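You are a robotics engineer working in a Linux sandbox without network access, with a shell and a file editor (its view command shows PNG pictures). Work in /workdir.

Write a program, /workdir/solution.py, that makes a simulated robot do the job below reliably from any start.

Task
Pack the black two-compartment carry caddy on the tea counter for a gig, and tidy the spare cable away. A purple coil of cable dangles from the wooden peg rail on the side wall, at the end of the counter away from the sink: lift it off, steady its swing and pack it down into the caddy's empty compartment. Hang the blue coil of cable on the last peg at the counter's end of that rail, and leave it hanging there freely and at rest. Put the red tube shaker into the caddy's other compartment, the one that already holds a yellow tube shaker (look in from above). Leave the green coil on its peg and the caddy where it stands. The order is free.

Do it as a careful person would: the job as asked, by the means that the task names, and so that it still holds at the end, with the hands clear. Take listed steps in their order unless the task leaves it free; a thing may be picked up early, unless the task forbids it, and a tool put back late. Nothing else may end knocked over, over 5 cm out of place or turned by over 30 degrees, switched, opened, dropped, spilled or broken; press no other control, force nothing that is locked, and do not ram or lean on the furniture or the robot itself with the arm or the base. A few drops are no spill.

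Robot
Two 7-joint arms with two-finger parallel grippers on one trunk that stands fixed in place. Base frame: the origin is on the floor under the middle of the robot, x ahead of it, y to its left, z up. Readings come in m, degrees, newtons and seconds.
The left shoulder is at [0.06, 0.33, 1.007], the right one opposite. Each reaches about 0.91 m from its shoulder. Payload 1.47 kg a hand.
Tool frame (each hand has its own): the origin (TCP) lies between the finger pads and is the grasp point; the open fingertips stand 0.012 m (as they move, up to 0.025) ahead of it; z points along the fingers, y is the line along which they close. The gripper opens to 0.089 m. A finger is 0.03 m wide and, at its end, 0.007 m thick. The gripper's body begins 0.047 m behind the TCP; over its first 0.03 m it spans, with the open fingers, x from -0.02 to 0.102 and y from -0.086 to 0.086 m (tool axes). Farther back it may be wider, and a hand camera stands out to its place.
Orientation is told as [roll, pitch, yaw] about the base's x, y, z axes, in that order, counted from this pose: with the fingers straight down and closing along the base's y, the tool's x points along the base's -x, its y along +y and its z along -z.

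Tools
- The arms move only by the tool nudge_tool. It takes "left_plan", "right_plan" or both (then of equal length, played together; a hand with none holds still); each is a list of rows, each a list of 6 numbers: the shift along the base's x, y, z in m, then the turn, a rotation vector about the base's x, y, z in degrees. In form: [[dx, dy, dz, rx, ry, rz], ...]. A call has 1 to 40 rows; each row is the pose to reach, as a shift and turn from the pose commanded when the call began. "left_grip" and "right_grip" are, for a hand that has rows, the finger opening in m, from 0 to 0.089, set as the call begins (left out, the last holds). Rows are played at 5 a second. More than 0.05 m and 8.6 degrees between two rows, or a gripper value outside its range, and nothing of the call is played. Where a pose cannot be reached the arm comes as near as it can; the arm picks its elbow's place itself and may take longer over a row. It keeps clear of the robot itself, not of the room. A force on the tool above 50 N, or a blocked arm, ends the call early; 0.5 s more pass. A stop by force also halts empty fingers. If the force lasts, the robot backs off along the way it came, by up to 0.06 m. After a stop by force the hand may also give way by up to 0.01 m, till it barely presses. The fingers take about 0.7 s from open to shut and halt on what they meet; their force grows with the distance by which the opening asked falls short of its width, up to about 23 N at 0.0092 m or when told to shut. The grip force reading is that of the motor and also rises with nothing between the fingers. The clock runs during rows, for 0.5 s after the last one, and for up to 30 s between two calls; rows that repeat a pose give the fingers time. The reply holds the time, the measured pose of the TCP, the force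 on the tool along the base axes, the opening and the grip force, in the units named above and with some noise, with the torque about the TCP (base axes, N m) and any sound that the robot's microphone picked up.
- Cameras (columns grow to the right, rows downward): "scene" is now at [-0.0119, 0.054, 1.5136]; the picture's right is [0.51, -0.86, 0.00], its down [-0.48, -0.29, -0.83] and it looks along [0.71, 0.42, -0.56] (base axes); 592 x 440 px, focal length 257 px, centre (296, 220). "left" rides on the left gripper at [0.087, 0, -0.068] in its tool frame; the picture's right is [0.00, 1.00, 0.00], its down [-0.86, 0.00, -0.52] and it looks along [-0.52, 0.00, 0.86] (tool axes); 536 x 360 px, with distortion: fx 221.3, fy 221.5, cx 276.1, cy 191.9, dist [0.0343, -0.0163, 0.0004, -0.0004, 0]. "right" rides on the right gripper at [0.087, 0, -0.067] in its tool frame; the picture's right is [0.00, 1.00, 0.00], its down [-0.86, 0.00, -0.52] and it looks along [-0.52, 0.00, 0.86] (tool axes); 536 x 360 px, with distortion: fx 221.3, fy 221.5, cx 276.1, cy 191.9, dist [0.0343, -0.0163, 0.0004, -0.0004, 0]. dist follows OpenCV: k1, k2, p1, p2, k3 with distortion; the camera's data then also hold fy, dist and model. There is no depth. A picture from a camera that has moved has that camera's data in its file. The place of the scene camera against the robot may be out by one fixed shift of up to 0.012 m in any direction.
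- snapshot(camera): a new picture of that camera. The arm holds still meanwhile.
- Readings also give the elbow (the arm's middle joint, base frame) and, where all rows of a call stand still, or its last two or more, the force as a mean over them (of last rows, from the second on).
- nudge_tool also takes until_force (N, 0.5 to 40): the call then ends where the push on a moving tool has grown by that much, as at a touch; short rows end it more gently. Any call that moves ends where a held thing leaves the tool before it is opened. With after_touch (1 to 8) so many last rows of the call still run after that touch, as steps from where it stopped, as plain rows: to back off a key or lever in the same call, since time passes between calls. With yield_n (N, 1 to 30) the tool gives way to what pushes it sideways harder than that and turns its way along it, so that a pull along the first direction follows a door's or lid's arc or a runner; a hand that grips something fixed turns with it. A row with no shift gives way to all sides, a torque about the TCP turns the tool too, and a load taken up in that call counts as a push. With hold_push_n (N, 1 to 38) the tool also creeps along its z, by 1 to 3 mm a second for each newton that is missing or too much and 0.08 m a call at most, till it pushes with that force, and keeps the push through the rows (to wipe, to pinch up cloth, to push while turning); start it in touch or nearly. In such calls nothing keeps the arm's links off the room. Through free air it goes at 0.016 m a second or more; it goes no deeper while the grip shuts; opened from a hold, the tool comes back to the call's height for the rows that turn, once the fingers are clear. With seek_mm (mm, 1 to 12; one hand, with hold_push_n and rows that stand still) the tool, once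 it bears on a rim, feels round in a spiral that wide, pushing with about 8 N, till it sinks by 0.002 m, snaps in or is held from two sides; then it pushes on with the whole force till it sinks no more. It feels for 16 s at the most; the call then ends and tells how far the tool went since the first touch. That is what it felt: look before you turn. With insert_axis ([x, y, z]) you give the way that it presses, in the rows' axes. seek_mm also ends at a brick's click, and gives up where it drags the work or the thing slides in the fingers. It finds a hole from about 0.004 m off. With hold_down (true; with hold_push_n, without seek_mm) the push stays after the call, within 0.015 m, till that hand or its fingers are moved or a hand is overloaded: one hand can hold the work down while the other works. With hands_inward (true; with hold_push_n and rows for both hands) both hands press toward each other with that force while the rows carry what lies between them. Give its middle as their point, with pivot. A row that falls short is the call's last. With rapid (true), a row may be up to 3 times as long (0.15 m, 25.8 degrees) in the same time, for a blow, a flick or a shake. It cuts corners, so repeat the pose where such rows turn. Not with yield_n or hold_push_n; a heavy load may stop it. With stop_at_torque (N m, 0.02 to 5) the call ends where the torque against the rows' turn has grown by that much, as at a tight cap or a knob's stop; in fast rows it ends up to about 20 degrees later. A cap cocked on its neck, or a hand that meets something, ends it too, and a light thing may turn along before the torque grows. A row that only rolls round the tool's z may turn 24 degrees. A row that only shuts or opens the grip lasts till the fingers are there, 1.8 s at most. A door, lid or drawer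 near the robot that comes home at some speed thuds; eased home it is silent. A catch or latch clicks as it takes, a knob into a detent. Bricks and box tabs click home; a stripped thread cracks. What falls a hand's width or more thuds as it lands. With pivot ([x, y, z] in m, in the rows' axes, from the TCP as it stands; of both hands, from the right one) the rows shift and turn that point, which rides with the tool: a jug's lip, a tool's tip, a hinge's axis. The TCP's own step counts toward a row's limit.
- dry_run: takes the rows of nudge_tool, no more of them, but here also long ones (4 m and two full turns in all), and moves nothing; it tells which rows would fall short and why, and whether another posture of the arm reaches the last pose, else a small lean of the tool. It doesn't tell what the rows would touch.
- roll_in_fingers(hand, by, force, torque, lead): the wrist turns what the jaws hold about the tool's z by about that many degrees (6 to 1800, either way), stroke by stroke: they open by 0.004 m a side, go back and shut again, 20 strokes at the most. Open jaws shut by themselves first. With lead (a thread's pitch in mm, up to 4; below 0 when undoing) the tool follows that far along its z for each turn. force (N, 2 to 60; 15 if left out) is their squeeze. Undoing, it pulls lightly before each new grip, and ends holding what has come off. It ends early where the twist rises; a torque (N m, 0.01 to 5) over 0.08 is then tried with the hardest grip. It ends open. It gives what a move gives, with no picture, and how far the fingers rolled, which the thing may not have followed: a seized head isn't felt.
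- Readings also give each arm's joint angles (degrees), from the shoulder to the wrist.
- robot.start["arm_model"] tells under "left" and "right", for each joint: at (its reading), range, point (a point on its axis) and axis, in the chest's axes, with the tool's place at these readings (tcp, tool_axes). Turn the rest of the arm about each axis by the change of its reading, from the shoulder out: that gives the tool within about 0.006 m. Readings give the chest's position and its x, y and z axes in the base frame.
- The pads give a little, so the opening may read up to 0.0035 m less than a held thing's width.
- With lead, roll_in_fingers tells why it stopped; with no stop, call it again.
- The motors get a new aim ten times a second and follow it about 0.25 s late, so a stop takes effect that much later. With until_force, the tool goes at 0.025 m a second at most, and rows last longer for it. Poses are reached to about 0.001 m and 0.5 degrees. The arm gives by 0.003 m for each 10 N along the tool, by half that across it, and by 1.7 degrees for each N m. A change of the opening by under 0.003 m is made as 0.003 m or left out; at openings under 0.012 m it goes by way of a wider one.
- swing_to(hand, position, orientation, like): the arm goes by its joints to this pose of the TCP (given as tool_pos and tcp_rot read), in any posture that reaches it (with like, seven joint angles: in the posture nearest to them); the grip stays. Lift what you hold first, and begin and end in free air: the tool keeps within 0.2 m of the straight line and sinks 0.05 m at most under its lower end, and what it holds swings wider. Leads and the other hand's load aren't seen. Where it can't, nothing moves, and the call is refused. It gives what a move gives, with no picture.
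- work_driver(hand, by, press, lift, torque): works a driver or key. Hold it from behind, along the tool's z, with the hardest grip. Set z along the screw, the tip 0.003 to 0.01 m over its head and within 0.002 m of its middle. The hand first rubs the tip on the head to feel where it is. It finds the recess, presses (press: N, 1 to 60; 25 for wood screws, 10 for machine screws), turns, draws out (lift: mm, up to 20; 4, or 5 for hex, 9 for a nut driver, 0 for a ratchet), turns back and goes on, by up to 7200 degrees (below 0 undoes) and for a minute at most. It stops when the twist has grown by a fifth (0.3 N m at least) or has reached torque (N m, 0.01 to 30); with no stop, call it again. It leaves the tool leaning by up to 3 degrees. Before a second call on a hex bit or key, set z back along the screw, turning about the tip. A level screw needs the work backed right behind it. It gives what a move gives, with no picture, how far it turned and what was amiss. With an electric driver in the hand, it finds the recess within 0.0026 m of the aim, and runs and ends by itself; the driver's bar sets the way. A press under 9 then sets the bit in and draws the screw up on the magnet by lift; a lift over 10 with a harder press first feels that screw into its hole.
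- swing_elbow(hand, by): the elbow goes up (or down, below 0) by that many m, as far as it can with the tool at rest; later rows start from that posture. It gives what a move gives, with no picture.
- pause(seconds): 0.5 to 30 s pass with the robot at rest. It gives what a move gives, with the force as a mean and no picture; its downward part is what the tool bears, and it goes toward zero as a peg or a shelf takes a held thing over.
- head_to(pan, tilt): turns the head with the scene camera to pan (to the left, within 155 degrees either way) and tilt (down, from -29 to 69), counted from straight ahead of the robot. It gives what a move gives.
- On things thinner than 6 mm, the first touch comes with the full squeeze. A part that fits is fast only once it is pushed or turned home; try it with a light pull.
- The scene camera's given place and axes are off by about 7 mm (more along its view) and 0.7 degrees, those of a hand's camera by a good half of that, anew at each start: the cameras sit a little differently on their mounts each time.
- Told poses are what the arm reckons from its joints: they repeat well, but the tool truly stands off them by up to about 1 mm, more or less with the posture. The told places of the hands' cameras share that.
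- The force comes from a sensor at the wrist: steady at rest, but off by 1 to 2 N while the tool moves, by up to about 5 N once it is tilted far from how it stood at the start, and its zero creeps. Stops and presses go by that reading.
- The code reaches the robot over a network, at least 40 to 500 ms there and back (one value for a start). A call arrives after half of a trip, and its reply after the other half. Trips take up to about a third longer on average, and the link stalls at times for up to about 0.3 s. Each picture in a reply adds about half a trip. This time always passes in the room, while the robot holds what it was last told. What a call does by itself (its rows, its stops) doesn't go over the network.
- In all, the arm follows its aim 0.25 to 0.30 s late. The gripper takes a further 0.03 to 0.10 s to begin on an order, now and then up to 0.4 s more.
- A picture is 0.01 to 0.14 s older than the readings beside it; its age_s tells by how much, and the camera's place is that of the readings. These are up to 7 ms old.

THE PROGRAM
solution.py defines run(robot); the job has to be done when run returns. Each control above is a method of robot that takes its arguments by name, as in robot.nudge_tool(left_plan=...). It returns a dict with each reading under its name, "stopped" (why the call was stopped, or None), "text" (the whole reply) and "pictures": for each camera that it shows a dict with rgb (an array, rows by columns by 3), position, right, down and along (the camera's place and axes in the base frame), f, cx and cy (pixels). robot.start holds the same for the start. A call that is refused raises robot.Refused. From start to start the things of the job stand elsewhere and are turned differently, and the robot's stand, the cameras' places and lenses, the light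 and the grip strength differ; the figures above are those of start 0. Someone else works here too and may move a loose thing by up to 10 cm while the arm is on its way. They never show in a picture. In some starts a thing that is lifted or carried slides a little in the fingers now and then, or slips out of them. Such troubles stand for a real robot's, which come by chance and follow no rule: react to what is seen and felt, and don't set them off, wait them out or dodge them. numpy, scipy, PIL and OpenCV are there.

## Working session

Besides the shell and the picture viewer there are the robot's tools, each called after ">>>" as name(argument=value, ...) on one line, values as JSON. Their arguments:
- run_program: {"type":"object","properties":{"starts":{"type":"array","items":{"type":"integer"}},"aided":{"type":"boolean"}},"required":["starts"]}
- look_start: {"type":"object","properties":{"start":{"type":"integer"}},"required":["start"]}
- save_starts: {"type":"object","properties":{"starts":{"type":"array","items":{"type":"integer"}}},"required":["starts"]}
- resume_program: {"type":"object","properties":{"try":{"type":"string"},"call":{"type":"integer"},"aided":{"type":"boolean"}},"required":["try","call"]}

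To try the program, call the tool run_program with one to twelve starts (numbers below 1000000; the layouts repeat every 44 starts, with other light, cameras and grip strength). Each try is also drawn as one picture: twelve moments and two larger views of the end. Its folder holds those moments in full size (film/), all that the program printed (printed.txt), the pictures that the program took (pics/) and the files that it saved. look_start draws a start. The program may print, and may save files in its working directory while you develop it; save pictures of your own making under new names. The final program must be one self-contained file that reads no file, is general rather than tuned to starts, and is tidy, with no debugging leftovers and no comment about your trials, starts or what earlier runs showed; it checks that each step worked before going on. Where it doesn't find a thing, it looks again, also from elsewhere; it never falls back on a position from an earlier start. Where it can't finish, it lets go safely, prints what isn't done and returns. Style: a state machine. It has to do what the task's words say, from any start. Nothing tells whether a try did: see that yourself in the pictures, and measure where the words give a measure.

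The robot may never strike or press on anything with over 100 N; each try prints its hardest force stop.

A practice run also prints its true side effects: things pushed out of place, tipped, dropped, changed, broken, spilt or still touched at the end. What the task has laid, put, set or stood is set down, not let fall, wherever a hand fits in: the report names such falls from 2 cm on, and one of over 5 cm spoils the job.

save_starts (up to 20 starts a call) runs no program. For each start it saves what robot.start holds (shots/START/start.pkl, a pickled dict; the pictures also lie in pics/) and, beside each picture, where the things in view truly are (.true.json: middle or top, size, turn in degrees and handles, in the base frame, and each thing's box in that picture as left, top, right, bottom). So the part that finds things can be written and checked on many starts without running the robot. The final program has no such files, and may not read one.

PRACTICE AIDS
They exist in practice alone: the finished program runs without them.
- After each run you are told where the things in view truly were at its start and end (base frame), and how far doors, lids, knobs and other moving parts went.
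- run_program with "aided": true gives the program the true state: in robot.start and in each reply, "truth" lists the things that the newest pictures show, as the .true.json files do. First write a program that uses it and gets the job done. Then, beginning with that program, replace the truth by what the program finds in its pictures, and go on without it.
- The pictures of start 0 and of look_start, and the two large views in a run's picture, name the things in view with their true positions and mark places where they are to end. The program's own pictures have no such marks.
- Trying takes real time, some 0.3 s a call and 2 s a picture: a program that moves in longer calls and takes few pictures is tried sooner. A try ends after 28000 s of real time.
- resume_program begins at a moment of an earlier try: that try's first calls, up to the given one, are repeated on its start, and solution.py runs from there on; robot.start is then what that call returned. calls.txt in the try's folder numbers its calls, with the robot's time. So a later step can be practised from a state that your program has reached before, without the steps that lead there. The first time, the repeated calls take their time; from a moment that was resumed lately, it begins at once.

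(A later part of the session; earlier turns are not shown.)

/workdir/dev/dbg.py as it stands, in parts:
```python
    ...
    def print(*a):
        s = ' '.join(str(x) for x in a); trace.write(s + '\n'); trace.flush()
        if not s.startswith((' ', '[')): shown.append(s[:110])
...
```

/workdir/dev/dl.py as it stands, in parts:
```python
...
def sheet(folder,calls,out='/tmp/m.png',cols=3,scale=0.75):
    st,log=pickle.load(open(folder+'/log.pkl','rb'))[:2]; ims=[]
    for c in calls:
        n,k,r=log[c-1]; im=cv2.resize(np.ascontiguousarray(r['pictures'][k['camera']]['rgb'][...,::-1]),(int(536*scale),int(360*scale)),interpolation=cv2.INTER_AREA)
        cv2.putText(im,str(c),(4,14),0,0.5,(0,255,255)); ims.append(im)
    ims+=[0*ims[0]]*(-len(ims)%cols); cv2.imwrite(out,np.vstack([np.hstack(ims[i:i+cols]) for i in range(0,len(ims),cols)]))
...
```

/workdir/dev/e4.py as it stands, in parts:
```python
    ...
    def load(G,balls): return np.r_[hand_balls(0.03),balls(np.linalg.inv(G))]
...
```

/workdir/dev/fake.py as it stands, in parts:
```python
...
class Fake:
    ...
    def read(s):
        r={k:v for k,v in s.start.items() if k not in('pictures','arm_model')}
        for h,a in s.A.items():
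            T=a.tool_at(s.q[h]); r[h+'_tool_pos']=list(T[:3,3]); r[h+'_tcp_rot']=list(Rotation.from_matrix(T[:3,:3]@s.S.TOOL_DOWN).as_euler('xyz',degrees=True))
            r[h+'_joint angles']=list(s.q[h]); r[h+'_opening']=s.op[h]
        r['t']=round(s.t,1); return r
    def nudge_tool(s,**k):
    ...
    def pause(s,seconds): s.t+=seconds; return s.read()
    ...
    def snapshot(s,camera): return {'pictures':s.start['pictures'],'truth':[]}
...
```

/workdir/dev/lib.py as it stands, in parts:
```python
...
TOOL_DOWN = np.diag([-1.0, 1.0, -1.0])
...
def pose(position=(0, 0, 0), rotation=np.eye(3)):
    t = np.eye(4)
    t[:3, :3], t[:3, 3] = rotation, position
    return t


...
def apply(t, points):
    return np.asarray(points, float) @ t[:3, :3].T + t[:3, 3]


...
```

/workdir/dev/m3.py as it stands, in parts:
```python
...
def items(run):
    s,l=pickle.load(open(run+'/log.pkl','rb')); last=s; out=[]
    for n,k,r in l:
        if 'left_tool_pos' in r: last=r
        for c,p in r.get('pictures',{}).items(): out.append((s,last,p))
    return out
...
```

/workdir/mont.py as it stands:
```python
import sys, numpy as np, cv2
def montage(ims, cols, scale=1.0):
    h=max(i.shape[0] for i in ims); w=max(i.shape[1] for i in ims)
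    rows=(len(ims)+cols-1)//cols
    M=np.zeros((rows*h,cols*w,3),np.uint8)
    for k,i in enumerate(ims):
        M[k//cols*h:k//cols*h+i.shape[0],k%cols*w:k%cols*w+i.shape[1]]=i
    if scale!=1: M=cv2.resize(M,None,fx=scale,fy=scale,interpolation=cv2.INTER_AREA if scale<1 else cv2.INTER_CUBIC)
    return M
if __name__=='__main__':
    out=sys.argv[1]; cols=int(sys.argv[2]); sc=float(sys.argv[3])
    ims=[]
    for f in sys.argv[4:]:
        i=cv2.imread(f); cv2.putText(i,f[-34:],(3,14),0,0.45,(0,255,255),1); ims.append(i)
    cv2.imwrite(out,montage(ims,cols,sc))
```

>>> run_program(starts=[48,49,50,51,52,55,56,57,61,72,75,79], aided=true)

```text
start 48: the program ran to its end; ended at 298 s after 72 calls; force stops 0; side effects: none; picture: runs/014_start48/film.png
truly, at the start (base frame, m): coiled cable middle [0.648, 0.054, 1.297], turned -45.0 degrees; caddy top [0.435, -0.421, 0.914], turned 45.0 degrees; coiled cable middle [0.726, -0.186, 0.921], turned 111.0 degrees; right cable peg top [0.619, 0.025, 1.374], turned -45.0 degrees; tube shaker middle [0.942, -0.255, 0.97], turned -25.0 degrees; coiled cable middle [0.323, 0.379, 1.297], turned -45.0 degrees; carry caddy middle [0.477, -0.463, 1.015], turned 45.0 degrees; tube shaker middle [0.441, -0.617, 0.974], turned -45.0 degrees; coffee machine pod lever middle [0.704, -0.521, 1.145], turned to -0.0 degrees (shut 0.0, open 95.0)
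truly, at the end (base frame, m): coiled cable middle [0.463, -0.418, 1.001], turned -179.0 degrees; caddy top [0.436, -0.421, 0.914], turned 45.0 degrees; coiled cable middle [0.63, 0.036, 1.302], turned -32.0 degrees; right cable peg top [0.619, 0.025, 1.374], turned -45.0 degrees; tube shaker middle [0.942, -0.255, 0.97], turned -25.0 degrees; coiled cable middle [0.323, 0.379, 1.297], turned -45.0 degrees; carry caddy middle [0.477, -0.463, 1.015], turned 45.0 degrees; coffee machine pod lever middle [0.704, -0.521, 1.145], turned to -0.0 degrees (shut 0.0, open 95.0); tube shaker middle [0.442, -0.617, 0.974], turned -45.0 degrees
truly, parts that move: coffee machine pod lever turns from 0 (shut) to 95 (open) degrees: -0 at the start, -0 to -0 on the way, -0 at the end; coffee machine brew button slides from 0 (shut) to 2 (open) mm: -0 at the start, -0 to -0 on the way, -0 at the end; top tea counter drawer slides from 0 (shut) to 475 (open) mm: 0 at the start, 0 to 0 on the way, 0 at the end; kettle switch turns from 0 (shut) to 14 (open) degrees: -0 at the start, -0 to -0 on the way, -0 at the end; kettle lid turns from 0 (shut) to 82 (open) degrees: -0 at the start, -0 to -0 on the way, -0 at the end; second tea counter drawer slides from 0 (shut) to 475 (open) mm: 0 at the start, 0 to 0 on the way, 0 at the end
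no arm reaches the red thing with a grasp that is of use | no arm reaches the red thing with a grasp that is of use | not done: the red shaker isn't in the yellow shaker's compartment

start 49: the program ran to its end; ended at 139 s after 29 calls; force stops 0; side effects: none; picture: runs/014_start49/film.png
truly, at the start (base frame, m): coiled cable middle [0.42, 0.496, 1.297], turned 0.0 degrees; coiled cable middle [0.62, 0.265, 0.921], turned 180.0 degrees; tube shaker middle [0.859, 0.248, 0.97], turned 147.0 degrees; tube shaker middle [0.57, 0.063, 0.974], turned 176.0 degrees
truly, at the end (base frame, m): coiled cable middle [0.42, 0.496, 1.297], turned 0.0 degrees; coiled cable middle [0.62, 0.265, 0.921], turned 180.0 degrees; right cable peg top [0.42, 0.455, 1.374], turned 0.0 degrees; tube shaker middle [0.859, 0.248, 0.97], turned 147.0 degrees; caddy top [0.587, -0.073, 0.914], turned -94.0 degrees; carry caddy middle [0.645, -0.077, 1.015], turned -94.0 degrees; tube shaker middle [0.57, 0.063, 0.974], turned 176.0 degrees; coffee machine pod lever middle [0.876, 0.13, 1.145], turned to -0.0 degrees (shut 0.0, open 95.0)
truly, parts that move: coffee machine pod lever turns from 0 (shut) to 95 (open) degrees: -0 at the start, -0 to -0 on the way, -0 at the end; kettle switch turns from 0 (shut) to 14 (open) degrees: -0 at the start, -0 to -0 on the way, -0 at the end
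no arm reaches the purple thing with a grasp that is of use | no arm reaches the purple thing with a grasp that is of use | no arm reaches the red thing with a grasp that is of use | ..5.. | not done: the purple coil isn't packed in the caddy's empty compartment; the blue coil doesn't hang on the las

start 50: the program ran to its end; ended at 339 s after 91 calls; force stops 0; side effects: none; picture: runs/014_start50/film.png
truly, at the start (base frame, m): coiled cable middle [0.37, 0.496, 1.297], turned 0.0 degrees; coiled cable middle [0.58, 0.246, 0.921], turned 180.0 degrees; right cable peg top [0.37, 0.455, 1.374], turned 0.0 degrees; tube shaker middle [0.747, 0.4, 0.97], turned -61.0 degrees; tube shaker middle [0.667, -0.198, 0.974], turned 0.0 degrees; carry caddy middle [0.583, -0.064, 1.015], turned 90.0 degrees
truly, at the end (base frame, m): coiled cable middle [0.535, -0.06, 1.0], turned 116.0 degrees; caddy top [0.525, -0.064, 0.914], turned 90.0 degrees; coiled cable middle [0.369, 0.492, 1.3], turned 179.0 degrees; right cable peg top [0.37, 0.455, 1.374], turned 0.0 degrees; tube shaker middle [0.654, 0.069, 0.974], turned -91.0 degrees; caddy top [0.642, -0.064, 0.914], turned 90.0 degrees; carry caddy middle [0.584, -0.064, 1.015], turned 90.0 degrees; tube shaker middle [0.668, -0.198, 0.974], turned 0.0 degrees
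truly, parts that move: coffee machine pod lever turns from 0 (shut) to 95 (open) degrees: -0 at the start, -0 to -0 on the way, -0 at the end; kettle switch turns from 0 (shut) to 14 (open) degrees: -0 at the start, -0 to -0 on the way, -0 at the end; kettle lid turns from 0 (shut) to 82 (open) degrees: -0 at the start, -0 to -0 on the way, -0 at the end; top tea counter drawer slides from 0 (shut) to 475 (open) mm: 0 at the start, 0 to 0 on the way, 0 at the end; second tea counter drawer slides from 0 (shut) to 475 (open) mm: 0 at the start, 0 to 0 on the way, 0 at the end
done

start 51: the program ran to its end; ended at 496 s after 132 calls; force stops 0; side effects: none; picture: runs/014_start51/film.png
truly, at the start (base frame, m): coiled cable middle [0.648, 0.054, 1.297], turned -45.0 degrees; caddy top [0.357, -0.456, 0.914], turned 45.0 degrees; coiled cable middle [0.665, -0.247, 0.921], turned -138.0 degrees; right cable peg top [0.619, 0.025, 1.374], turned -45.0 degrees; tube shaker middle [0.808, -0.315, 0.97], turned -25.0 degrees; carry caddy middle [0.398, -0.497, 1.015], turned 45.0 degrees; coffee machine pod lever middle [0.626, -0.556, 1.145], turned to -0.0 degrees (shut 0.0, open 95.0); tube shaker middle [0.363, -0.652, 0.974], turned -45.0 degrees
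truly, at the end (base frame, m): coiled cable middle [0.39, -0.437, 1.002], turned -16.0 degrees; caddy top [0.357, -0.456, 0.914], turned 45.0 degrees; coiled cable middle [0.624, 0.028, 1.304], turned -59.0 degrees; right cable peg top [0.619, 0.025, 1.374], turned -45.0 degrees; tube shaker middle [0.435, -0.528, 0.974], turned -141.0 degrees; carry caddy middle [0.398, -0.497, 1.015], turned 45.0 degrees; tube shaker middle [0.363, -0.652, 0.974], turned -45.0 degrees
truly, parts that move: coffee machine pod lever turns from 0 (shut) to 95 (open) degrees: -0 at the start, -0 to -0 on the way, -0 at the end; kettle lid turns from 0 (shut) to 82 (open) degrees: -0 at the start, -0 to -0 on the way, -0 at the end; kettle switch turns from 0 (shut) to 14 (open) degrees: -0 at the start, -0 to -0 on the way, -0 at the end; coffee machine brew button slides from 0 (shut) to 2 (open) mm: -0 at the start, -0 to -0 on the way, -0 at the end; top tea counter drawer slides from 0 (shut) to 475 (open) mm: 0 at the start, 0 to 0 on the way, 0 at the end; second tea counter drawer slides from 0 (shut) to 475 (open) mm: 0 at the start, 0 to 0 on the way, 0 at the end
release (blue): stopped in row 6 (right hand): the force on the tool changed by as much as was asked; the comm | carry (red): stopped in row 14 (right hand): the held thing left the tool; the commanded pose is now the measu | take (red): stopped in row 5 (right hand): the held thing left the tool; the commanded pose is now the measure | done

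start 52: the program ran to its end; ended at 635 s after 153 calls; force stops 0; side effects: none; picture: runs/014_start52/film.png
truly, at the start (base frame, m): coiled cable middle [0.42, 0.496, 1.297], turned 0.0 degrees; coiled cable middle [0.63, 0.369, 0.921], turned 180.0 degrees; tube shaker middle [0.802, 0.425, 0.97], turned -7.0 degrees
truly, at the end (base frame, m): coiled cable middle [0.582, 0.066, 0.999], turned 95.0 degrees; caddy top [0.575, 0.059, 0.914], turned 90.0 degrees; coiled cable middle [0.419, 0.493, 1.299], turned -1.0 degrees; right cable peg top [0.42, 0.455, 1.374], turned 0.0 degrees; tube shaker middle [0.712, 0.091, 0.974], turned -101.0 degrees; caddy top [0.692, 0.059, 0.914], turned 90.0 degrees; carry caddy middle [0.634, 0.059, 1.015], turned 90.0 degrees; coffee machine pod lever middle [0.835, 0.179, 1.145], turned to -0.0 degrees (shut 0.0, open 95.0); tube shaker middle [0.718, -0.075, 0.974], turned 0.0 degrees
truly, parts that move: coffee machine pod lever turns from 0 (shut) to 95 (open) degrees: -0 at the start, -0 to -0 on the way, -0 at the end; kettle switch turns from 0 (shut) to 14 (open) degrees: -0 at the start, -0 to -0 on the way, -0 at the end; kettle lid turns from 0 (shut) to 82 (open) degrees: -0 at the start, -0 to -0 on the way, -0 at the end; top tea counter drawer slides from 0 (shut) to 475 (open) mm: 0 at the start, 0 to 0 on the way, 0 at the end; second tea counter drawer slides from 0 (shut) to 475 (open) mm: 0 at the start, 0 to 0 on the way, 0 at the end
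carry (blue): the left arm has no free way there | carry (blue): the left arm has no free way there | done

start 55: the program ran to its end; ended at 502 s after 118 calls; force stops 0; side effects: none; picture: runs/014_start55/film.png
truly, at the start (base frame, m): coiled cable middle [0.37, 0.546, 1.297], turned 0.0 degrees; coiled cable middle [0.58, 0.285, 0.921], turned 180.0 degrees; tube shaker middle [0.734, 0.293, 0.97], turned -74.0 degrees
truly, at the end (base frame, m): coiled cable middle [0.53, 0.022, 0.997], turned 145.0 degrees; caddy top [0.526, -0.025, 0.914], turned 90.0 degrees; coiled cable middle [0.369, 0.533, 1.301], turned -179.0 degrees; tube shaker middle [0.671, 0.101, 0.974], turned -91.0 degrees; caddy top [0.643, -0.026, 0.914], turned 90.0 degrees; carry caddy middle [0.585, -0.026, 1.015], turned 90.0 degrees; coffee machine pod lever middle [0.785, 0.095, 1.145], turned to -0.0 degrees (shut 0.0, open 95.0); tube shaker middle [0.668, -0.16, 0.974], turned 0.0 degrees
truly, parts that move: coffee machine pod lever turns from 0 (shut) to 95 (open) degrees: -0 at the start, -0 to -0 on the way, -0 at the end; kettle lid turns from 0 (shut) to 82 (open) degrees: -0 at the start, -0 to -0 on the way, -0 at the end; coffee machine brew button slides from 0 (shut) to 2 (open) mm: -0 at the start, -0 to -0 on the way, -0 at the end; top tea counter drawer slides from 0 (shut) to 475 (open) mm: 0 at the start, 0 to 0 on the way, 0 at the end; second tea counter drawer slides from 0 (shut) to 475 (open) mm: 0 at the start, 0 to 0 on the way, 0 at the end; kettle switch turns from 0 (shut) to 14 (open) degrees: -0 at the start, -0 to -0 on the way, -0 at the end
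take (red): the thing isn't seen between the fingers | take (red): the thing isn't seen between the fingers | done

start 56: the program ran to its end; ended at 378 s after 92 calls; force stops 0; side effects: coil on the floor; picture: runs/014_start56/film.png
truly, at the start (base frame, m): coiled cable middle [0.42, 0.496, 1.297], turned 0.0 degrees; coiled cable middle [0.666, 0.373, 0.921], turned -166.0 degrees; tube shaker middle [0.83, 0.001, 0.97], turned 94.0 degrees
truly, at the end (base frame, m): coiled cable middle [0.591, -0.015, 1.001], turned 90.0 degrees; caddy top [0.573, -0.014, 0.914], turned 90.0 degrees; coiled cable middle [0.417, -0.846, 0.011], turned 46.0 degrees; right cable peg top [0.42, 0.455, 1.374], turned 0.0 degrees; tube shaker middle [0.83, 0.001, 0.97], turned 94.0 degrees; carry caddy middle [0.632, -0.014, 1.015], turned 90.0 degrees; tube shaker middle [0.716, -0.148, 0.974], turned 0.0 degrees
truly, parts that move: coffee machine pod lever turns from 0 (shut) to 95 (open) degrees: -0 at the start, -0 to -0 on the way, -0 at the end; kettle switch turns from 0 (shut) to 14 (open) degrees: -0 at the start, -0 to -0 on the way, -0 at the end; kettle lid turns from 0 (shut) to 82 (open) degrees: -0 at the start, -0 to -0 on the way, -0 at the end; coffee machine brew button slides from 0 (shut) to 2 (open) mm: -0 at the start, -0 to -0 on the way, -0 at the end; top tea counter drawer slides from 0 (shut) to 475 (open) mm: 0 at the start, 0 to 0 on the way, 0 at the end; second tea counter drawer slides from 0 (shut) to 475 (open) mm: 0 at the start, 0 to 0 on the way, 0 at the end
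carry (blue): stopped in row 11 (left hand): the held thing left the tool; the commanded pose is now the measu | the blue thing wasn't found | no arm reaches the red thing with a grasp that is of use | ..5.. | not done: the blue coil doesn't hang on the last peg; the red shaker isn't in the yellow shaker's compartment

start 57: the program ran to its end; ended at 359 s after 99 calls; force stops 0; side effects: none; picture: runs/014_start57/film.png
truly, at the start (base frame, m): coiled cable middle [0.648, 0.054, 1.297], turned -45.0 degrees; caddy top [0.438, -0.424, 0.914], turned 45.0 degrees; coiled cable middle [0.742, -0.191, 0.921], turned 39.0 degrees; right cable peg top [0.619, 0.025, 1.374], turned -45.0 degrees; tube shaker middle [0.808, -0.368, 0.97], turned 47.0 degrees; coiled cable middle [0.323, 0.379, 1.297], turned -45.0 degrees; carry caddy middle [0.479, -0.465, 1.015], turned 45.0 degrees; tube shaker middle [0.444, -0.62, 0.974], turned -45.0 degrees; coffee machine pod lever middle [0.708, -0.524, 1.145], turned to -0.0 degrees (shut 0.0, open 95.0)
truly, at the end (base frame, m): coiled cable middle [0.462, -0.423, 1.002], turned -7.0 degrees; caddy top [0.439, -0.424, 0.914], turned 45.0 degrees; coiled cable middle [0.634, 0.042, 1.302], turned -45.0 degrees; right cable peg top [0.619, 0.025, 1.374], turned -45.0 degrees; tube shaker middle [0.51, -0.482, 0.974], turned -143.0 degrees; coiled cable middle [0.323, 0.379, 1.297], turned -45.0 degrees; carry caddy middle [0.48, -0.466, 1.015], turned 45.0 degrees; coffee machine pod lever middle [0.708, -0.524, 1.145], turned to -0.0 degrees (shut 0.0, open 95.0); tube shaker middle [0.444, -0.62, 0.974], turned -45.0 degrees
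truly, parts that move: coffee machine pod lever turns from 0 (shut) to 95 (open) degrees: -0 at the start, -0 to -0 on the way, -0 at the end; top tea counter drawer slides from 0 (shut) to 475 (open) mm: 0 at the start, 0 to 0 on the way, 0 at the end; kettle switch turns from 0 (shut) to 14 (open) degrees: -0 at the start, -0 to -0 on the way, -0 at the end; kettle lid turns from 0 (shut) to 82 (open) degrees: -0 at the start, -0 to -0 on the way, -0 at the end; second tea counter drawer slides from 0 (shut) to 475 (open) mm: 0 at the start, 0 to 0 on the way, 0 at the end
done

start 61: the program ran to its end; ended at 391 s after 101 calls; force stops 0; side effects: none; picture: runs/014_start61/film.png
truly, at the start (base frame, m): coiled cable middle [0.42, 0.496, 1.297], turned 0.0 degrees; caddy top [0.666, -0.011, 0.914], turned 1.0 degrees; coiled cable middle [0.616, 0.33, 0.921], turned -3.0 degrees; tube shaker middle [0.637, 0.163, 0.97], turned 112.0 degrees; caddy top [0.668, -0.128, 0.914], turned 1.0 degrees; tube shaker middle [0.535, -0.156, 0.974], turned -89.0 degrees
truly, at the end (base frame, m): coiled cable middle [0.68, -0.026, 1.004], turned -3.0 degrees; caddy top [0.666, -0.011, 0.914], turned 1.0 degrees; coiled cable middle [0.419, 0.474, 1.301], turned -1.0 degrees; right cable peg top [0.42, 0.455, 1.374], turned 0.0 degrees; tube shaker middle [0.696, -0.127, 0.974], turned 178.0 degrees; caddy top [0.668, -0.128, 0.914], turned 1.0 degrees; carry caddy middle [0.667, -0.07, 1.015], turned 1.0 degrees; tube shaker middle [0.535, -0.157, 0.974], turned -89.0 degrees; coffee machine pod lever middle [0.835, 0.162, 1.145], turned to -0.0 degrees (shut 0.0, open 95.0)
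truly, parts that move: coffee machine pod lever turns from 0 (shut) to 95 (open) degrees: -0 at the start, -0 to -0 on the way, -0 at the end; kettle switch turns from 0 (shut) to 14 (open) degrees: -0 at the start, -0 to -0 on the way, -0 at the end; kettle lid turns from 0 (shut) to 82 (open) degrees: -0 at the start, -0 to -0 on the way, -0 at the end; top tea counter drawer slides from 0 (shut) to 475 (open) mm: 0 at the start, 0 to 0 on the way, 0 at the end; second tea counter drawer slides from 0 (shut) to 475 (open) mm: 0 at the start, 0 to 0 on the way, 0 at the end
done

start 72: the program ran to its end; ended at 274 s after 71 calls; force stops 0; side effects: none; picture: runs/014_start72/film.png
truly, at the start (base frame, m): coiled cable middle [0.648, 0.054, 1.297], turned -45.0 degrees; caddy top [0.364, -0.449, 0.914], turned 45.0 degrees; coiled cable middle [0.612, -0.253, 0.921], turned -53.0 degrees; right cable peg top [0.619, 0.025, 1.374], turned -45.0 degrees; tube shaker middle [0.702, -0.452, 0.97], turned -50.0 degrees; coiled cable middle [0.323, 0.379, 1.297], turned -45.0 degrees; carry caddy middle [0.405, -0.49, 1.015], turned 45.0 degrees; coffee machine pod lever middle [0.633, -0.549, 1.145], turned to -0.0 degrees (shut 0.0, open 95.0); tube shaker middle [0.37, -0.645, 0.974], turned -45.0 degrees
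truly, at the end (base frame, m): coiled cable middle [0.385, -0.446, 1.001], turned -155.0 degrees; caddy top [0.364, -0.449, 0.914], turned 45.0 degrees; coiled cable middle [0.632, 0.041, 1.299], turned -43.0 degrees; right cable peg top [0.619, 0.025, 1.374], turned -45.0 degrees; tube shaker middle [0.702, -0.452, 0.97], turned -50.0 degrees; coiled cable middle [0.323, 0.379, 1.297], turned -45.0 degrees; carry caddy middle [0.406, -0.49, 1.015], turned 45.0 degrees; coffee machine pod lever middle [0.633, -0.549, 1.145], turned to -0.0 degrees (shut 0.0, open 95.0); tube shaker middle [0.37, -0.645, 0.974], turned -45.0 degrees
truly, parts that move: coffee machine pod lever turns from 0 (shut) to 95 (open) degrees: -0 at the start, -0 to -0 on the way, -0 at the end; kettle switch turns from 0 (shut) to 14 (open) degrees: -0 at the start, -0 to -0 on the way, -0 at the end; kettle lid turns from 0 (shut) to 82 (open) degrees: -0 at the start, -0 to -0 on the way, -0 at the end; coffee machine brew button slides from 0 (shut) to 2 (open) mm: -0 at the start, -0 to -0 on the way, -0 at the end; top tea counter drawer slides from 0 (shut) to 475 (open) mm: 0 at the start, 0 to 0 on the way, 0 at the end; second tea counter drawer slides from 0 (shut) to 475 (open) mm: 0 at the start, 0 to 0 on the way, 0 at the end
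no arm reaches the red thing with a grasp that is of use | no arm reaches the red thing with a grasp that is of use | not done: the red shaker isn't in the yellow shaker's compartment

start 75: the program ran to its end; ended at 335 s after 101 calls; force stops 0; side effects: none; picture: runs/014_start75/film.png
truly, at the start (base frame, m): coiled cable middle [0.446, -0.37, 1.297], turned -90.0 degrees; coiled cable middle [0.367, -0.589, 0.921], turned 180.0 degrees; right cable peg top [0.405, -0.37, 1.374], turned -90.0 degrees; tube shaker middle [0.344, -0.758, 0.97], turned 59.0 degrees; coffee machine pod lever middle [0.128, -0.785, 1.145], turned to -0.0 degrees (shut 0.0, open 95.0); coffee machine brew button middle [0.128, -0.898, 1.137], slid to -0.0 (shut 0.0, open 0.002); coiled cable middle [0.446, 0.09, 1.297], turned -90.0 degrees; coffee machine middle [0.128, -0.878, 1.022], turned 180.0 degrees; kettle lid middle [0.383, -0.899, 1.125], turned to -0.0 degrees (shut 0.0, open 82.0); kettle switch middle [0.331, -0.801, 0.948], turned to -0.0 degrees (shut 0.0, open 14.0); carry caddy middle [0.008, -0.583, 1.015], turned 0.0 degrees; kettle middle [0.355, -0.898, 1.024], turned 180.0 degrees; mug middle [0.12, -0.99, 1.467], turned -155.0 degrees; tube shaker middle [-0.126, -0.667, 0.974], turned -90.0 degrees; mug middle [-0.03, -0.99, 1.467], turned -120.0 degrees; kettle base middle [0.386, -0.898, 0.921], turned 180.0 degrees
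truly, at the end (base frame, m): coiled cable middle [-0.006, -0.527, 0.998], turned -114.0 degrees; caddy top [0.008, -0.525, 0.914], turned 0.0 degrees; coiled cable middle [0.441, -0.37, 1.3], turned 93.0 degrees; right cable peg top [0.405, -0.37, 1.374], turned -90.0 degrees; tube shaker middle [0.027, -0.645, 0.974], turned 160.0 degrees; caddy top [0.008, -0.642, 0.914], turned 0.0 degrees; coiled cable middle [0.446, 0.09, 1.297], turned -90.0 degrees; carry caddy middle [0.008, -0.584, 1.015], turned 0.0 degrees; tube shaker middle [-0.126, -0.668, 0.974], turned -90.0 degrees
truly, parts that move: coffee machine pod lever turns from 0 (shut) to 95 (open) degrees: -0 at the start, -0 to -0 on the way, -0 at the end; coffee machine brew button slides from 0 (shut) to 2 (open) mm: -0 at the start, -0 to -0 on the way, -0 at the end; kettle lid turns from 0 (shut) to 82 (open) degrees: -0 at the start, -0 to -0 on the way, -0 at the end; kettle switch turns from 0 (shut) to 14 (open) degrees: -0 at the start, -0 to -0 on the way, -0 at the end; top tea counter drawer slides from 0 (shut) to 475 (open) mm: 0 at the start, 0 to 0 on the way, 0 at the end; second tea counter drawer slides from 0 (shut) to 475 (open) mm: 0 at the start, 0 to 0 on the way, 0 at the end
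done

start 79: the program ran to its end; ended at 371 s after 101 calls; force stops 0; side effects: none; picture: runs/014_start79/film.png
truly, at the start (base frame, m): coiled cable middle [0.37, 0.546, 1.297], turned 0.0 degrees; coiled cable middle [0.634, 0.421, 0.921], turned -152.0 degrees; right cable peg top [0.37, 0.505, 1.374], turned 0.0 degrees; tube shaker middle [0.559, 0.233, 0.97], turned 160.0 degrees
truly, at the end (base frame, m): coiled cable middle [0.534, 0.001, 0.999], turned 105.0 degrees; caddy top [0.525, 0.002, 0.914], turned 90.0 degrees; coiled cable middle [0.369, 0.525, 1.303], turned -178.0 degrees; right cable peg top [0.37, 0.505, 1.374], turned 0.0 degrees; tube shaker middle [0.651, 0.07, 0.974], turned 37.0 degrees; caddy top [0.642, 0.002, 0.914], turned 90.0 degrees; carry caddy middle [0.583, 0.002, 1.015], turned 90.0 degrees; coffee machine pod lever middle [0.785, 0.122, 1.145], turned to -0.0 degrees (shut 0.0, open 95.0); tube shaker middle [0.667, -0.132, 0.974], turned 0.0 degrees
truly, parts that move: coffee machine pod lever turns from 0 (shut) to 95 (open) degrees: -0 at the start, -0 to -0 on the way, -0 at the end; kettle lid turns from 0 (shut) to 82 (open) degrees: -0 at the start, -0 to -0 on the way, -0 at the end; kettle switch turns from 0 (shut) to 14 (open) degrees: -0 at the start, -0 to -0 on the way, -0 at the end; top tea counter drawer slides from 0 (shut) to 475 (open) mm: 0 at the start, 0 to 0 on the way, 0 at the end; second tea counter drawer slides from 0 (shut) to 475 (open) mm: 0 at the start, 0 to 0 on the way, 0 at the end
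done
```

```bash
cd /workdir/runs; for s in 48 49 72 56; do echo == $s; grep -v "^\[" 014_start$s/trace.txt | cut -c1-150; done
```

```text
== 48
   plan purple right 0.39
   approach [ -3. -14.   3.]
   approach [-0. -0.  0.]
   there 0.61 0.54
   width 0.0243
   in hand [ 6.  5. -1.] [3. 2. 2.]
   in hand [ 9.  5. -5.] [6. 4. 4.]
   in hand [ 1.  1. -1.] [0. 0. 0.]
   lower True 0.0026 0 [ 2.7  0.9 -1.8]
   rest [ 15.   1. -10.] True
   rest [-0. -0.  0.] True
   plan blue right 0.0
   approach [ 3. -3.  0.]
   there 0.75 0.66
   width 0.0251
   in hand [0. 1. 1.] [-0. -5.  0.]
   in hand [ 1.  1. -0.] [ 1. -4. -0.]
   lower True 0.0078 0 [1.3 1.6 1. ]
   rest [ 3. -8. -4.] True
   rest [-0. -0. -0.] True
   plan red None inf
   detour 0.13 inf None right
no arm reaches the red thing with a grasp that is of use
   plan red None inf
   detour 0.13 inf None right
no arm reaches the red thing with a grasp that is of use
not done: the red shaker isn't in the yellow shaker's compartment
== 49
   plan purple None inf
no arm reaches the purple thing with a grasp that is of use
   plan purple None inf
no arm reaches the purple thing with a grasp that is of use
   plan red None inf
   detour 0.18 inf None left
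no arm reaches the red thing with a grasp that is of use
   plan red None inf
   detour 0.18 inf None left
no arm reaches the red thing with a grasp that is of use
not done: the purple coil isn't packed in the caddy's empty compartment; the blue coil doesn't hang on the last peg; the red shaker isn't in the yello
== 72
   plan purple right 0.24
   approach [19. 11.  1.]
   approach [-0. -1.  0.]
   there 0.65 0.55
   width 0.0293
   in hand [ 5.  5. -4.] [4. 0. 2.]
   in hand [4. 5. 1.] [ 1. -1.  1.]
   lower True -0.0037 0 [-0.4 -0.3 -1.4]
   rest [18.  1. -6.] True
   rest [-0. -0. -0.] True
   plan blue right 0.0
   approach [1. 5. 0.]
   approach [ 0. -0.  0.]
   there 0.49 0.67
   width 0.0264
   in hand [-1.  5.  0.] [-2. -1.  0.]
   in hand [-1.  4.  1.] [-2. -1.  0.]
   lower True -0.0044 0 [ 1.1 -0.3 -1. ]
   rest [8. 1. 5.] True
   rest [-0.  0.  0.] True
   plan red None inf
   detour 0.12 inf None right
no arm reaches the red thing with a grasp that is of use
   plan red None inf
   detour 0.12 inf None right
no arm reaches the red thing with a grasp that is of use
not done: the red shaker isn't in the yellow shaker's compartment
== 56
   plan purple left 0.34
   approach [ 4.  6. -7.]
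   approach [-0.  1. -0.]
   there 0.44 0.54
   width 0.0279
   in hand [-0.  6. -1.] [-0. -6. -0.]
   in hand [-5. -3. 11.] [-7. -6. -4.]
   in hand [ 1. -0.  0.] [-0. -0. -0.]
   lower True -0.0006 0 [ 0.3 -0.2 -2.5]
   rest [32.  2. -8.] True
   rest [-0.  0. -0.] True
   plan blue left 0.0
   approach [-11.   9.   0.]
   approach [-0.  0.  0.]
   there 0.26 0.67
   width 0.0252
   in hand [-5. -3. 13.] [ -7. -13.   0.]
carry (blue): stopped in row 11 (left hand): the held thing left the tool; the commanded pose is now the measured one
the blue thing wasn't found
   plan red None inf
   detour 1.72 inf None left
no arm reaches the red thing with a grasp that is of use
   plan red None inf
   detour 1.72 inf None left
no arm reaches the red thing with a grasp that is of use
not done: the blue coil doesn't hang on the last peg; the red shaker isn't in the yellow shaker's compartment
```

View /workdir/runs/014_start56/film.png

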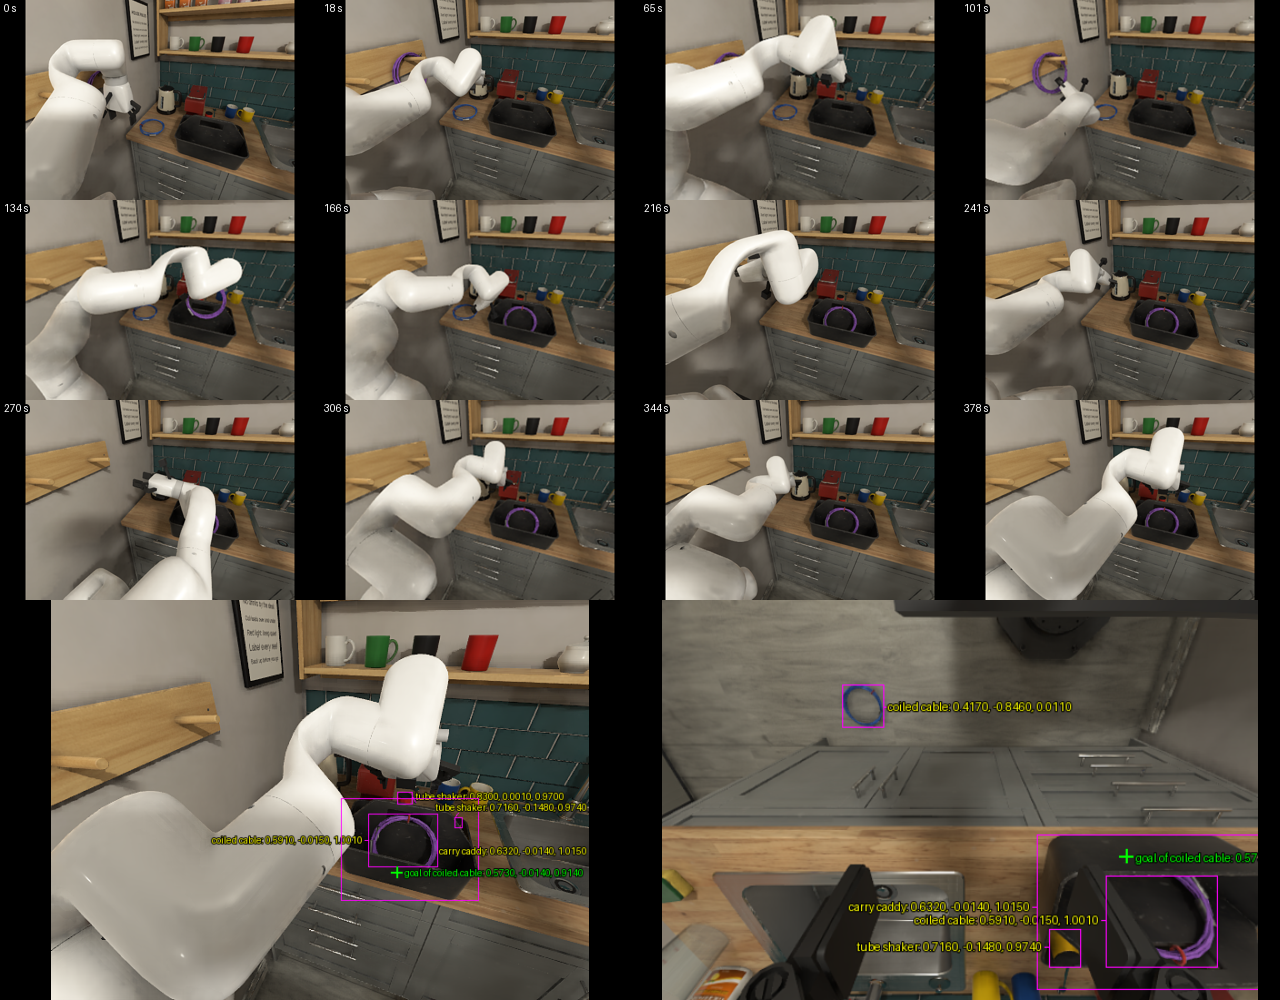

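```bash
cd /workdir/dev; cat > r7.py <<'E'
from dl import *
import glob
# slips: where they happened (room frame), time since grip, and tool attitude
for f in sorted(sum([glob.glob('../runs/'+a+'*') for a in sys.argv[1:]],[])):
    st,log,states=pickle.load(open(f+'/log.pkl','rb'))
    for i,(n,k,r) in enumerate(log):
        if 'left the tool' in (r.get('stopped') or ''):
            s=[s for s in states if s[1]<=i][-1]; h=s[3]; R=np.linalg.inv(s[5]['room'])
            tk=[x for x in states if x[1]<=i and x[0]=='take'][-1]; th=tk[5]['things'][s[2]]
            g=[j for j in range(tk[1],i+1) if log[j][1].get(h+'_grip')==0][-1]
            rot=R[:3,:3]@Rotation.from_euler('xyz',r[h+'_tcp_rot'],degrees=True).as_matrix()@TOOL_DOWN
            nxt=[x for x in states if x[1]>i and x[0] in('plan','search','finish')][0][5]['things'][s[2]]
            print(f[8:],s[0],s[2],'call',i+1,'from',apply(R,th[:3,3]),'at',apply(R,r[h+'_tool_pos']),'z',rot[:,2].round(1),'dt %.0f'%(r['t']-log[g][2]['t']),'->',None if nxt is None else apply(R,nxt[:3,3]))
E
python3 r7.py 012 013 014; python3 - <<'E'
import pickle,numpy as np
st,log,states=pickle.load(open('/workdir/runs/014_start56/log.pkl','rb'))
for i,(n,k,r) in enumerate(log):
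    if 44<i<66: print(i+1,n,{a:(len(b) if isinstance(b,list) else b) for a,b in k.items()},r.get('t'),r.get('left_tool_pos'),r.get('left_tcp_rot'),r.get('left_opening'),r.get('left_grasp_force'),r.get('left_ft_force'),(r.get('stopped') or '')[:60])
E
```

```text
012_start1 take red call 77 from [ 0.37  -0.078  0.97 ] at [ 0.352 -0.083  1.065] z [ 0.8  0.2 -0.5] dt 4 -> [ 0.387 -0.077  0.97 ]
012_start1 carry red call 100 from [ 0.408 -0.072  0.97 ] at [ 0.301 -0.732  1.082] z [0.7 0.7 0. ] dt 30 -> [ 0.376 -0.629  0.933]
013_start3 take red call 74 from [ 0.361 -0.251  0.97 ] at [ 0.343 -0.246  1.075] z [ 0.7 -0.2 -0.7] dt 4 -> [ 0.358 -0.233  0.97 ]
013_start40 carry red call 104 from [ 0.176 -0.128  0.97 ] at [ 0.235 -0.222  1.195] z [ 0.6  0.2 -0.7] dt 18 -> [ 0.363 -0.159  0.933]
013_start40 carry red call 120 from [ 0.364 -0.159  0.933] at [ 0.275 -0.182  1.03 ] z [ 0.3 -0.1 -1. ] dt 14 -> [ 0.353 -0.222  0.933]
014_start51 carry red call 81 from [ 0.377 -0.107  0.97 ] at [ 0.303 -0.261  1.131] z [ 0.3  0.2 -0.9] dt 17 -> [ 0.261 -0.094  0.933]
014_start51 take red call 98 from [ 0.301 -0.064  0.933] at [ 0.303 -0.128  0.983] z [-0.   0.5 -0.9] dt 4 -> [ 0.304 -0.054  0.933]
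014_start56 carry blue call 52 from [ 0.229 -0.102  0.921] at [-0.092 -0.117  1.355] z [ 0.1  1.  -0.2] dt 20 -> None
46 nudge_tool {'left_plan': 4, 'left_grip': 0.0} 192.3 [0.5975, 0.3124, 0.9388] [0.0, 0.5, 134.2] 0.0252 27.1 [1.8, -0.3, 2.8] 
47 nudge_tool {'left_plan': 4, 'until_force': 15} 193.9 [0.5962, 0.3128, 0.9543] [0.2, 0.0, 134.2] 0.0252 26.5 [0.2, -0.2, -2.3] 
48 nudge_tool {'left_plan': 7, 'until_force': 15} 196.8 [0.5965, 0.3131, 1.0063] [-0.2, -0.2, 134.2] 0.0252 28.0 [-0.1, -0.2, -2.3] 
49 pause {'seconds': 1.0} 198.5 [0.5963, 0.3129, 1.0059] [-0.1, -0.2, 134.2] 0.0252 27.2 [-0.1, -0.2, -2.1] 
50 snapshot {'camera': 'left'} None None None None None None 
51 nudge_tool {'left_plan': 13} 209.5 [0.4662, 0.3336, 1.1771] [8.7, -46.0, 100.6] 0.0252 27.0 [0.2, 0.1, -2.2] 
52 nudge_tool {'left_plan': 11} 212.5 [0.3372, 0.3627, 1.3553] [-3.6, -77.4, 85.4] 0.0 22.3 [0.5, -0.4, 0.7] stopped in row 11 (left hand): the held thing left the tool;
53 pause {'seconds': 2.0} 215.2 [0.3373, 0.3627, 1.3553] [-4.0, -77.4, 85.8] 0.0 22.9 [0.2, 0.0, 0.7] 
54 snapshot {'camera': 'left'} None None None None None None 
55 snapshot {'camera': 'scene'} None None None None None None 
56 swing_elbow {'hand': 'left', 'by': -0.025945957735050814} 227.9 [0.3371, 0.3627, 1.3553] [-3.8, -77.5, 85.7] 0.0 22.6 [-0.1, -0.4, 0.8] 
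57 nudge_tool {'left_plan': 17} 232.3 [0.4402, 0.3198, 1.2669] [-37.0, -9.9, 122.3] 0.0 22.7 [0.1, -0.1, 0.7] 
58 nudge_tool {'left_plan': 18} 236.8 [0.5628, 0.3185, 1.2112] [-1.9, 46.7, -179.1] 0.0 23.0 [0.0, -0.1, 0.4] 
59 nudge_tool {'left_plan': 4, 'left_grip': 0.089} 238.9 [0.5627, 0.3185, 1.2112] [-2.0, 46.7, -179.1] 0.0888 0.1 [0.0, 0.0, 0.3] 
60 snapshot {'camera': 'left'} None None None None None None 
61 head_to {'pan': 19.733786628806044, 'tilt': 32.69649087503782} 240.5 [0.5627, 0.3185, 1.2112] [-2.0, 46.7, -179.1] 0.0888 0.1 [0.3, -0.3, 0.4] 
62 snapshot {'camera': 'scene'} None None None None None None 
63 nudge_tool {'left_plan': 10} 249.4 [0.5137, 0.1317, 1.2491] [2.1, 37.2, 171.9] 0.0888 0.0 [0.2, -0.3, 0.3] 
64 nudge_tool {'left_plan': 6} 251.4 [0.5038, 0.0434, 1.272] [5.9, 36.1, 169.7] 0.0888 0.0 [0.5, -0.2, 0.5] 
65 snapshot {'camera': 'left'} None None None None None None 
66 head_to {'pan': 19.733786628806044, 'tilt': 32.69649087503782} 253.1 [0.5036, 0.0433, 1.2719] [5.9, 36.1, 169.6] 0.0888 0.0 [0.1, -0.4, 0.3] 
```

```bash
cd /workdir/dev; cat r2.py | head -30; python3 - <<'E'
from dl import *
sheet('../runs/014_start56',[42,45,50] if 0 else [i+1 for i,(n,k,r) in enumerate(pickle.load(open('../runs/014_start56/log.pkl','rb'))[1]) if n=='snapshot' and 38<i<52],cols=2,scale=1.0)
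E
cat ../runs/014_start56/printed.txt
```

```text
from dl import *
np.set_printoptions(precision=3,suppress=True,linewidth=170)
import glob
def cases(folders):
  for f in folders:
    st,log,states=pickle.load(open(f+'/log.pkl','rb')); last=st; g0=None
    for i,(n,k,r) in enumerate(log):
        cur=[s for s in states if s[1]<=i][-1]
        if cur[0]=='take': g0=cur[4]
        if 'left_tool_pos' in r: last=r
        if n=='snapshot' and k['camera']!='scene' and cur[0] in('steady','carry') and cur[2] in COILS:
            h=k['camera']; T=pose(last[h+'_tool_pos'],Rotation.from_euler('xyz',last[h+'_tcp_rot'],degrees=True).as_matrix()@TOOL_DOWN)
            tr=[t for t in r['truth'] if t['name']=='coiled cable' and np.linalg.norm(t['centre']-T[:3,3])<0.12]
            if not tr: continue
            v=View(h,r['pictures'][h],white_balance(st['pictures'][h]['rgb']),robot_balls(st,last)); v.rgb=r['pictures'][h]['rgb']
            sc=Scene(cur[5]['room']); sc.__dict__.update(cur[5]); sc.prepare([v])
            yield f,i+1,cur[2],T,g0,v,sc,tr[0]
if __name__=='__main__':
  for f,i,name,T,g0,v,sc,t in cases(sys.argv[1:]):
    E=T@np.linalg.inv(g0); inT=lambda p:np.round(1000*apply(np.linalg.inv(T),p))
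    s=refine([v],sc.shapes[name],E,(0.004,0,0.008,8,8,0),about=E@pose(COIL_RADIUS*X))
    tl=lambda P:round(np.degrees(np.arccos(abs(P[2,2]))))
    print(f[-7:],i,name,'exp',inT(E[:3,3]),tl(E),'est',inT(s.pose[:3,3]),tl(s.pose),'true',inT(t['centre']),t['tilt'],round(s.fit,2),round(s.shown,2),'n',np.linalg.inv(g0)[:3,2])
carry (blue): stopped in row 11 (left hand): the held thing left the tool; the commanded pose is now the measu | the blue thing wasn't found | no arm reaches the red thing with a grasp that is of use | ..5.. | not done: the blue coil doesn't hang on the last peg; the red shaker isn't in the yellow shaker's compartment
```

View /tmp/m.png

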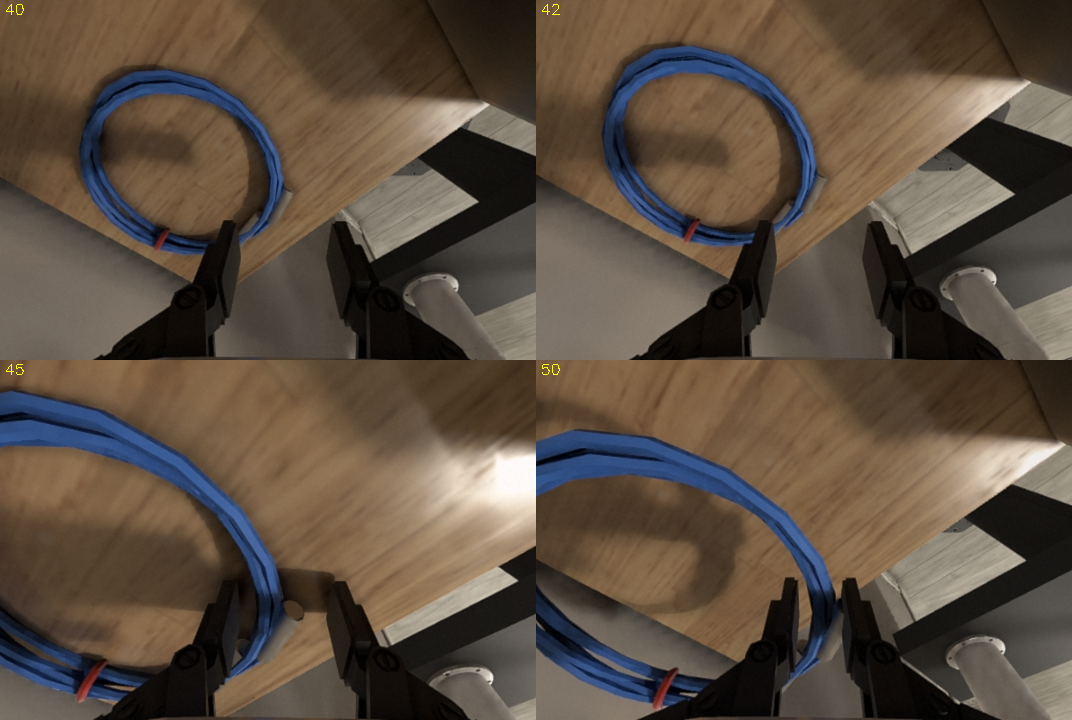

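```bash
cd /workdir/dev; python3 - <<'E'
from dl import *
st,log,states=pickle.load(open('../runs/014_start56/log.pkl','rb'))
r51=np.array(log[50][1]['left_plan']); r52=np.array(log[51][1]['left_plan'])
print(r51[-1],r52[-1])
src=open('lib.py').read()+f'''

def run(robot):
    def show(tag, r):
        s=robot.snapshot(camera='left')
        T=pose(r['left_tool_pos'],Rotation.from_euler('xyz',r['left_tcp_rot'],degrees=True).as_matrix()@TOOL_DOWN)
        c=[t for t in s['truth'] if t['name']=='coiled cable' and np.linalg.norm(t['centre']-T[:3,3])<0.15]
        print(tag,r['left_opening'],(r['stopped'] or '')[:50],[(np.round(1000*apply(np.linalg.inv(T),t['centre'])).tolist(),t['tilt']) for t in c],'g',np.round(-T[2,:3],2).tolist())
    show('s',robot.pause(seconds=0.5))
    for total,n in (({r51[-1].tolist()},3),({r52[-1].tolist()},4)):
        for i in range(n):
            r=robot.nudge_tool(left_plan=[(np.array(total)/n*k/4).tolist() for k in (1,2,3,4)])
            show(i,r)
    for i in range(2): show('p',robot.pause(seconds=3))
'''
open('../solution.py','w').write(src)
E
```

```text
[ -0.13    0.02    0.171  37.224  28.432 -28.021] [ -0.129   0.029   0.178  31.722  -4.228 -25.574]
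```

>>> resume_program(try="014_start56", call=50, aided=true)

```text
start 56: the program ran to its end; ended at 222 s after 20 calls; force stops 0; side effects: coil on the floor; picture: runs/015_start56/film.png
truly, at the start (base frame, m): coiled cable middle [0.42, 0.496, 1.297], turned 0.0 degrees; coiled cable middle [0.666, 0.373, 0.921], turned -166.0 degrees; tube shaker middle [0.83, 0.001, 0.97], turned 94.0 degrees
truly, at the end (base frame, m): coiled cable middle [0.591, -0.015, 1.001], turned 90.0 degrees; coiled cable middle [0.45, -0.062, 0.011], turned -113.0 degrees; right cable peg top [0.42, 0.455, 1.374], turned 0.0 degrees; tube shaker middle [0.83, 0.001, 0.97], turned 94.0 degrees
truly, parts that move: coffee machine pod lever turns from 0 (shut) to 95 (open) degrees: -0 at the start, -0 to -0 on the way, -0 at the end; kettle switch turns from 0 (shut) to 14 (open) degrees: -0 at the start, -0 to -0 on the way, -0 at the end; kettle lid turns from 0 (shut) to 82 (open) degrees: -0 at the start, -0 to -0 on the way, -0 at the end; top tea counter drawer slides from 0 (shut) to 475 (open) mm: 0 at the start, 0 to 0 on the way, 0 at the end; second tea counter drawer slides from 0 (shut) to 475 (open) mm: 0 at the start, 0 to 0 on the way, 0 at the end
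s 0.0252  [([-6.0, -82.0, 17.0], 1)] g [0.0, 0.0, 1.0]
0 0.0252  [([-6.0, -81.0, 17.0], 16)] g [0.27, 0.01, 0.96]
1 0.0252  [([-6.0, -82.0, 16.0], 32)] g [0.52, -0.02, 0.85]
2 0.0252  [([-6.0, -81.0, 17.0], 47)] g [0.72, -0.1, 0.69]
0 0.0252  [([-6.0, -81.0, 17.0], 54)] g [0.81, -0.05, 0.59]
1 0.0252  [([-6.0, -82.0, 18.0], 62)] g [0.88, -0.02, 0.48]
2 0.0303  [([10.0, -81.0, 25.0], 65)] g [0.93, -0.04, 0.37]
3 0.0 stopped in row 4 (left hand): the held thing left  [] g [0.97, 0.02, 0.22]
p 0.0  [] g [0.98, 0.02, 0.22]
p 0.0  [] g [0.98, 0.02, 0.22]
```

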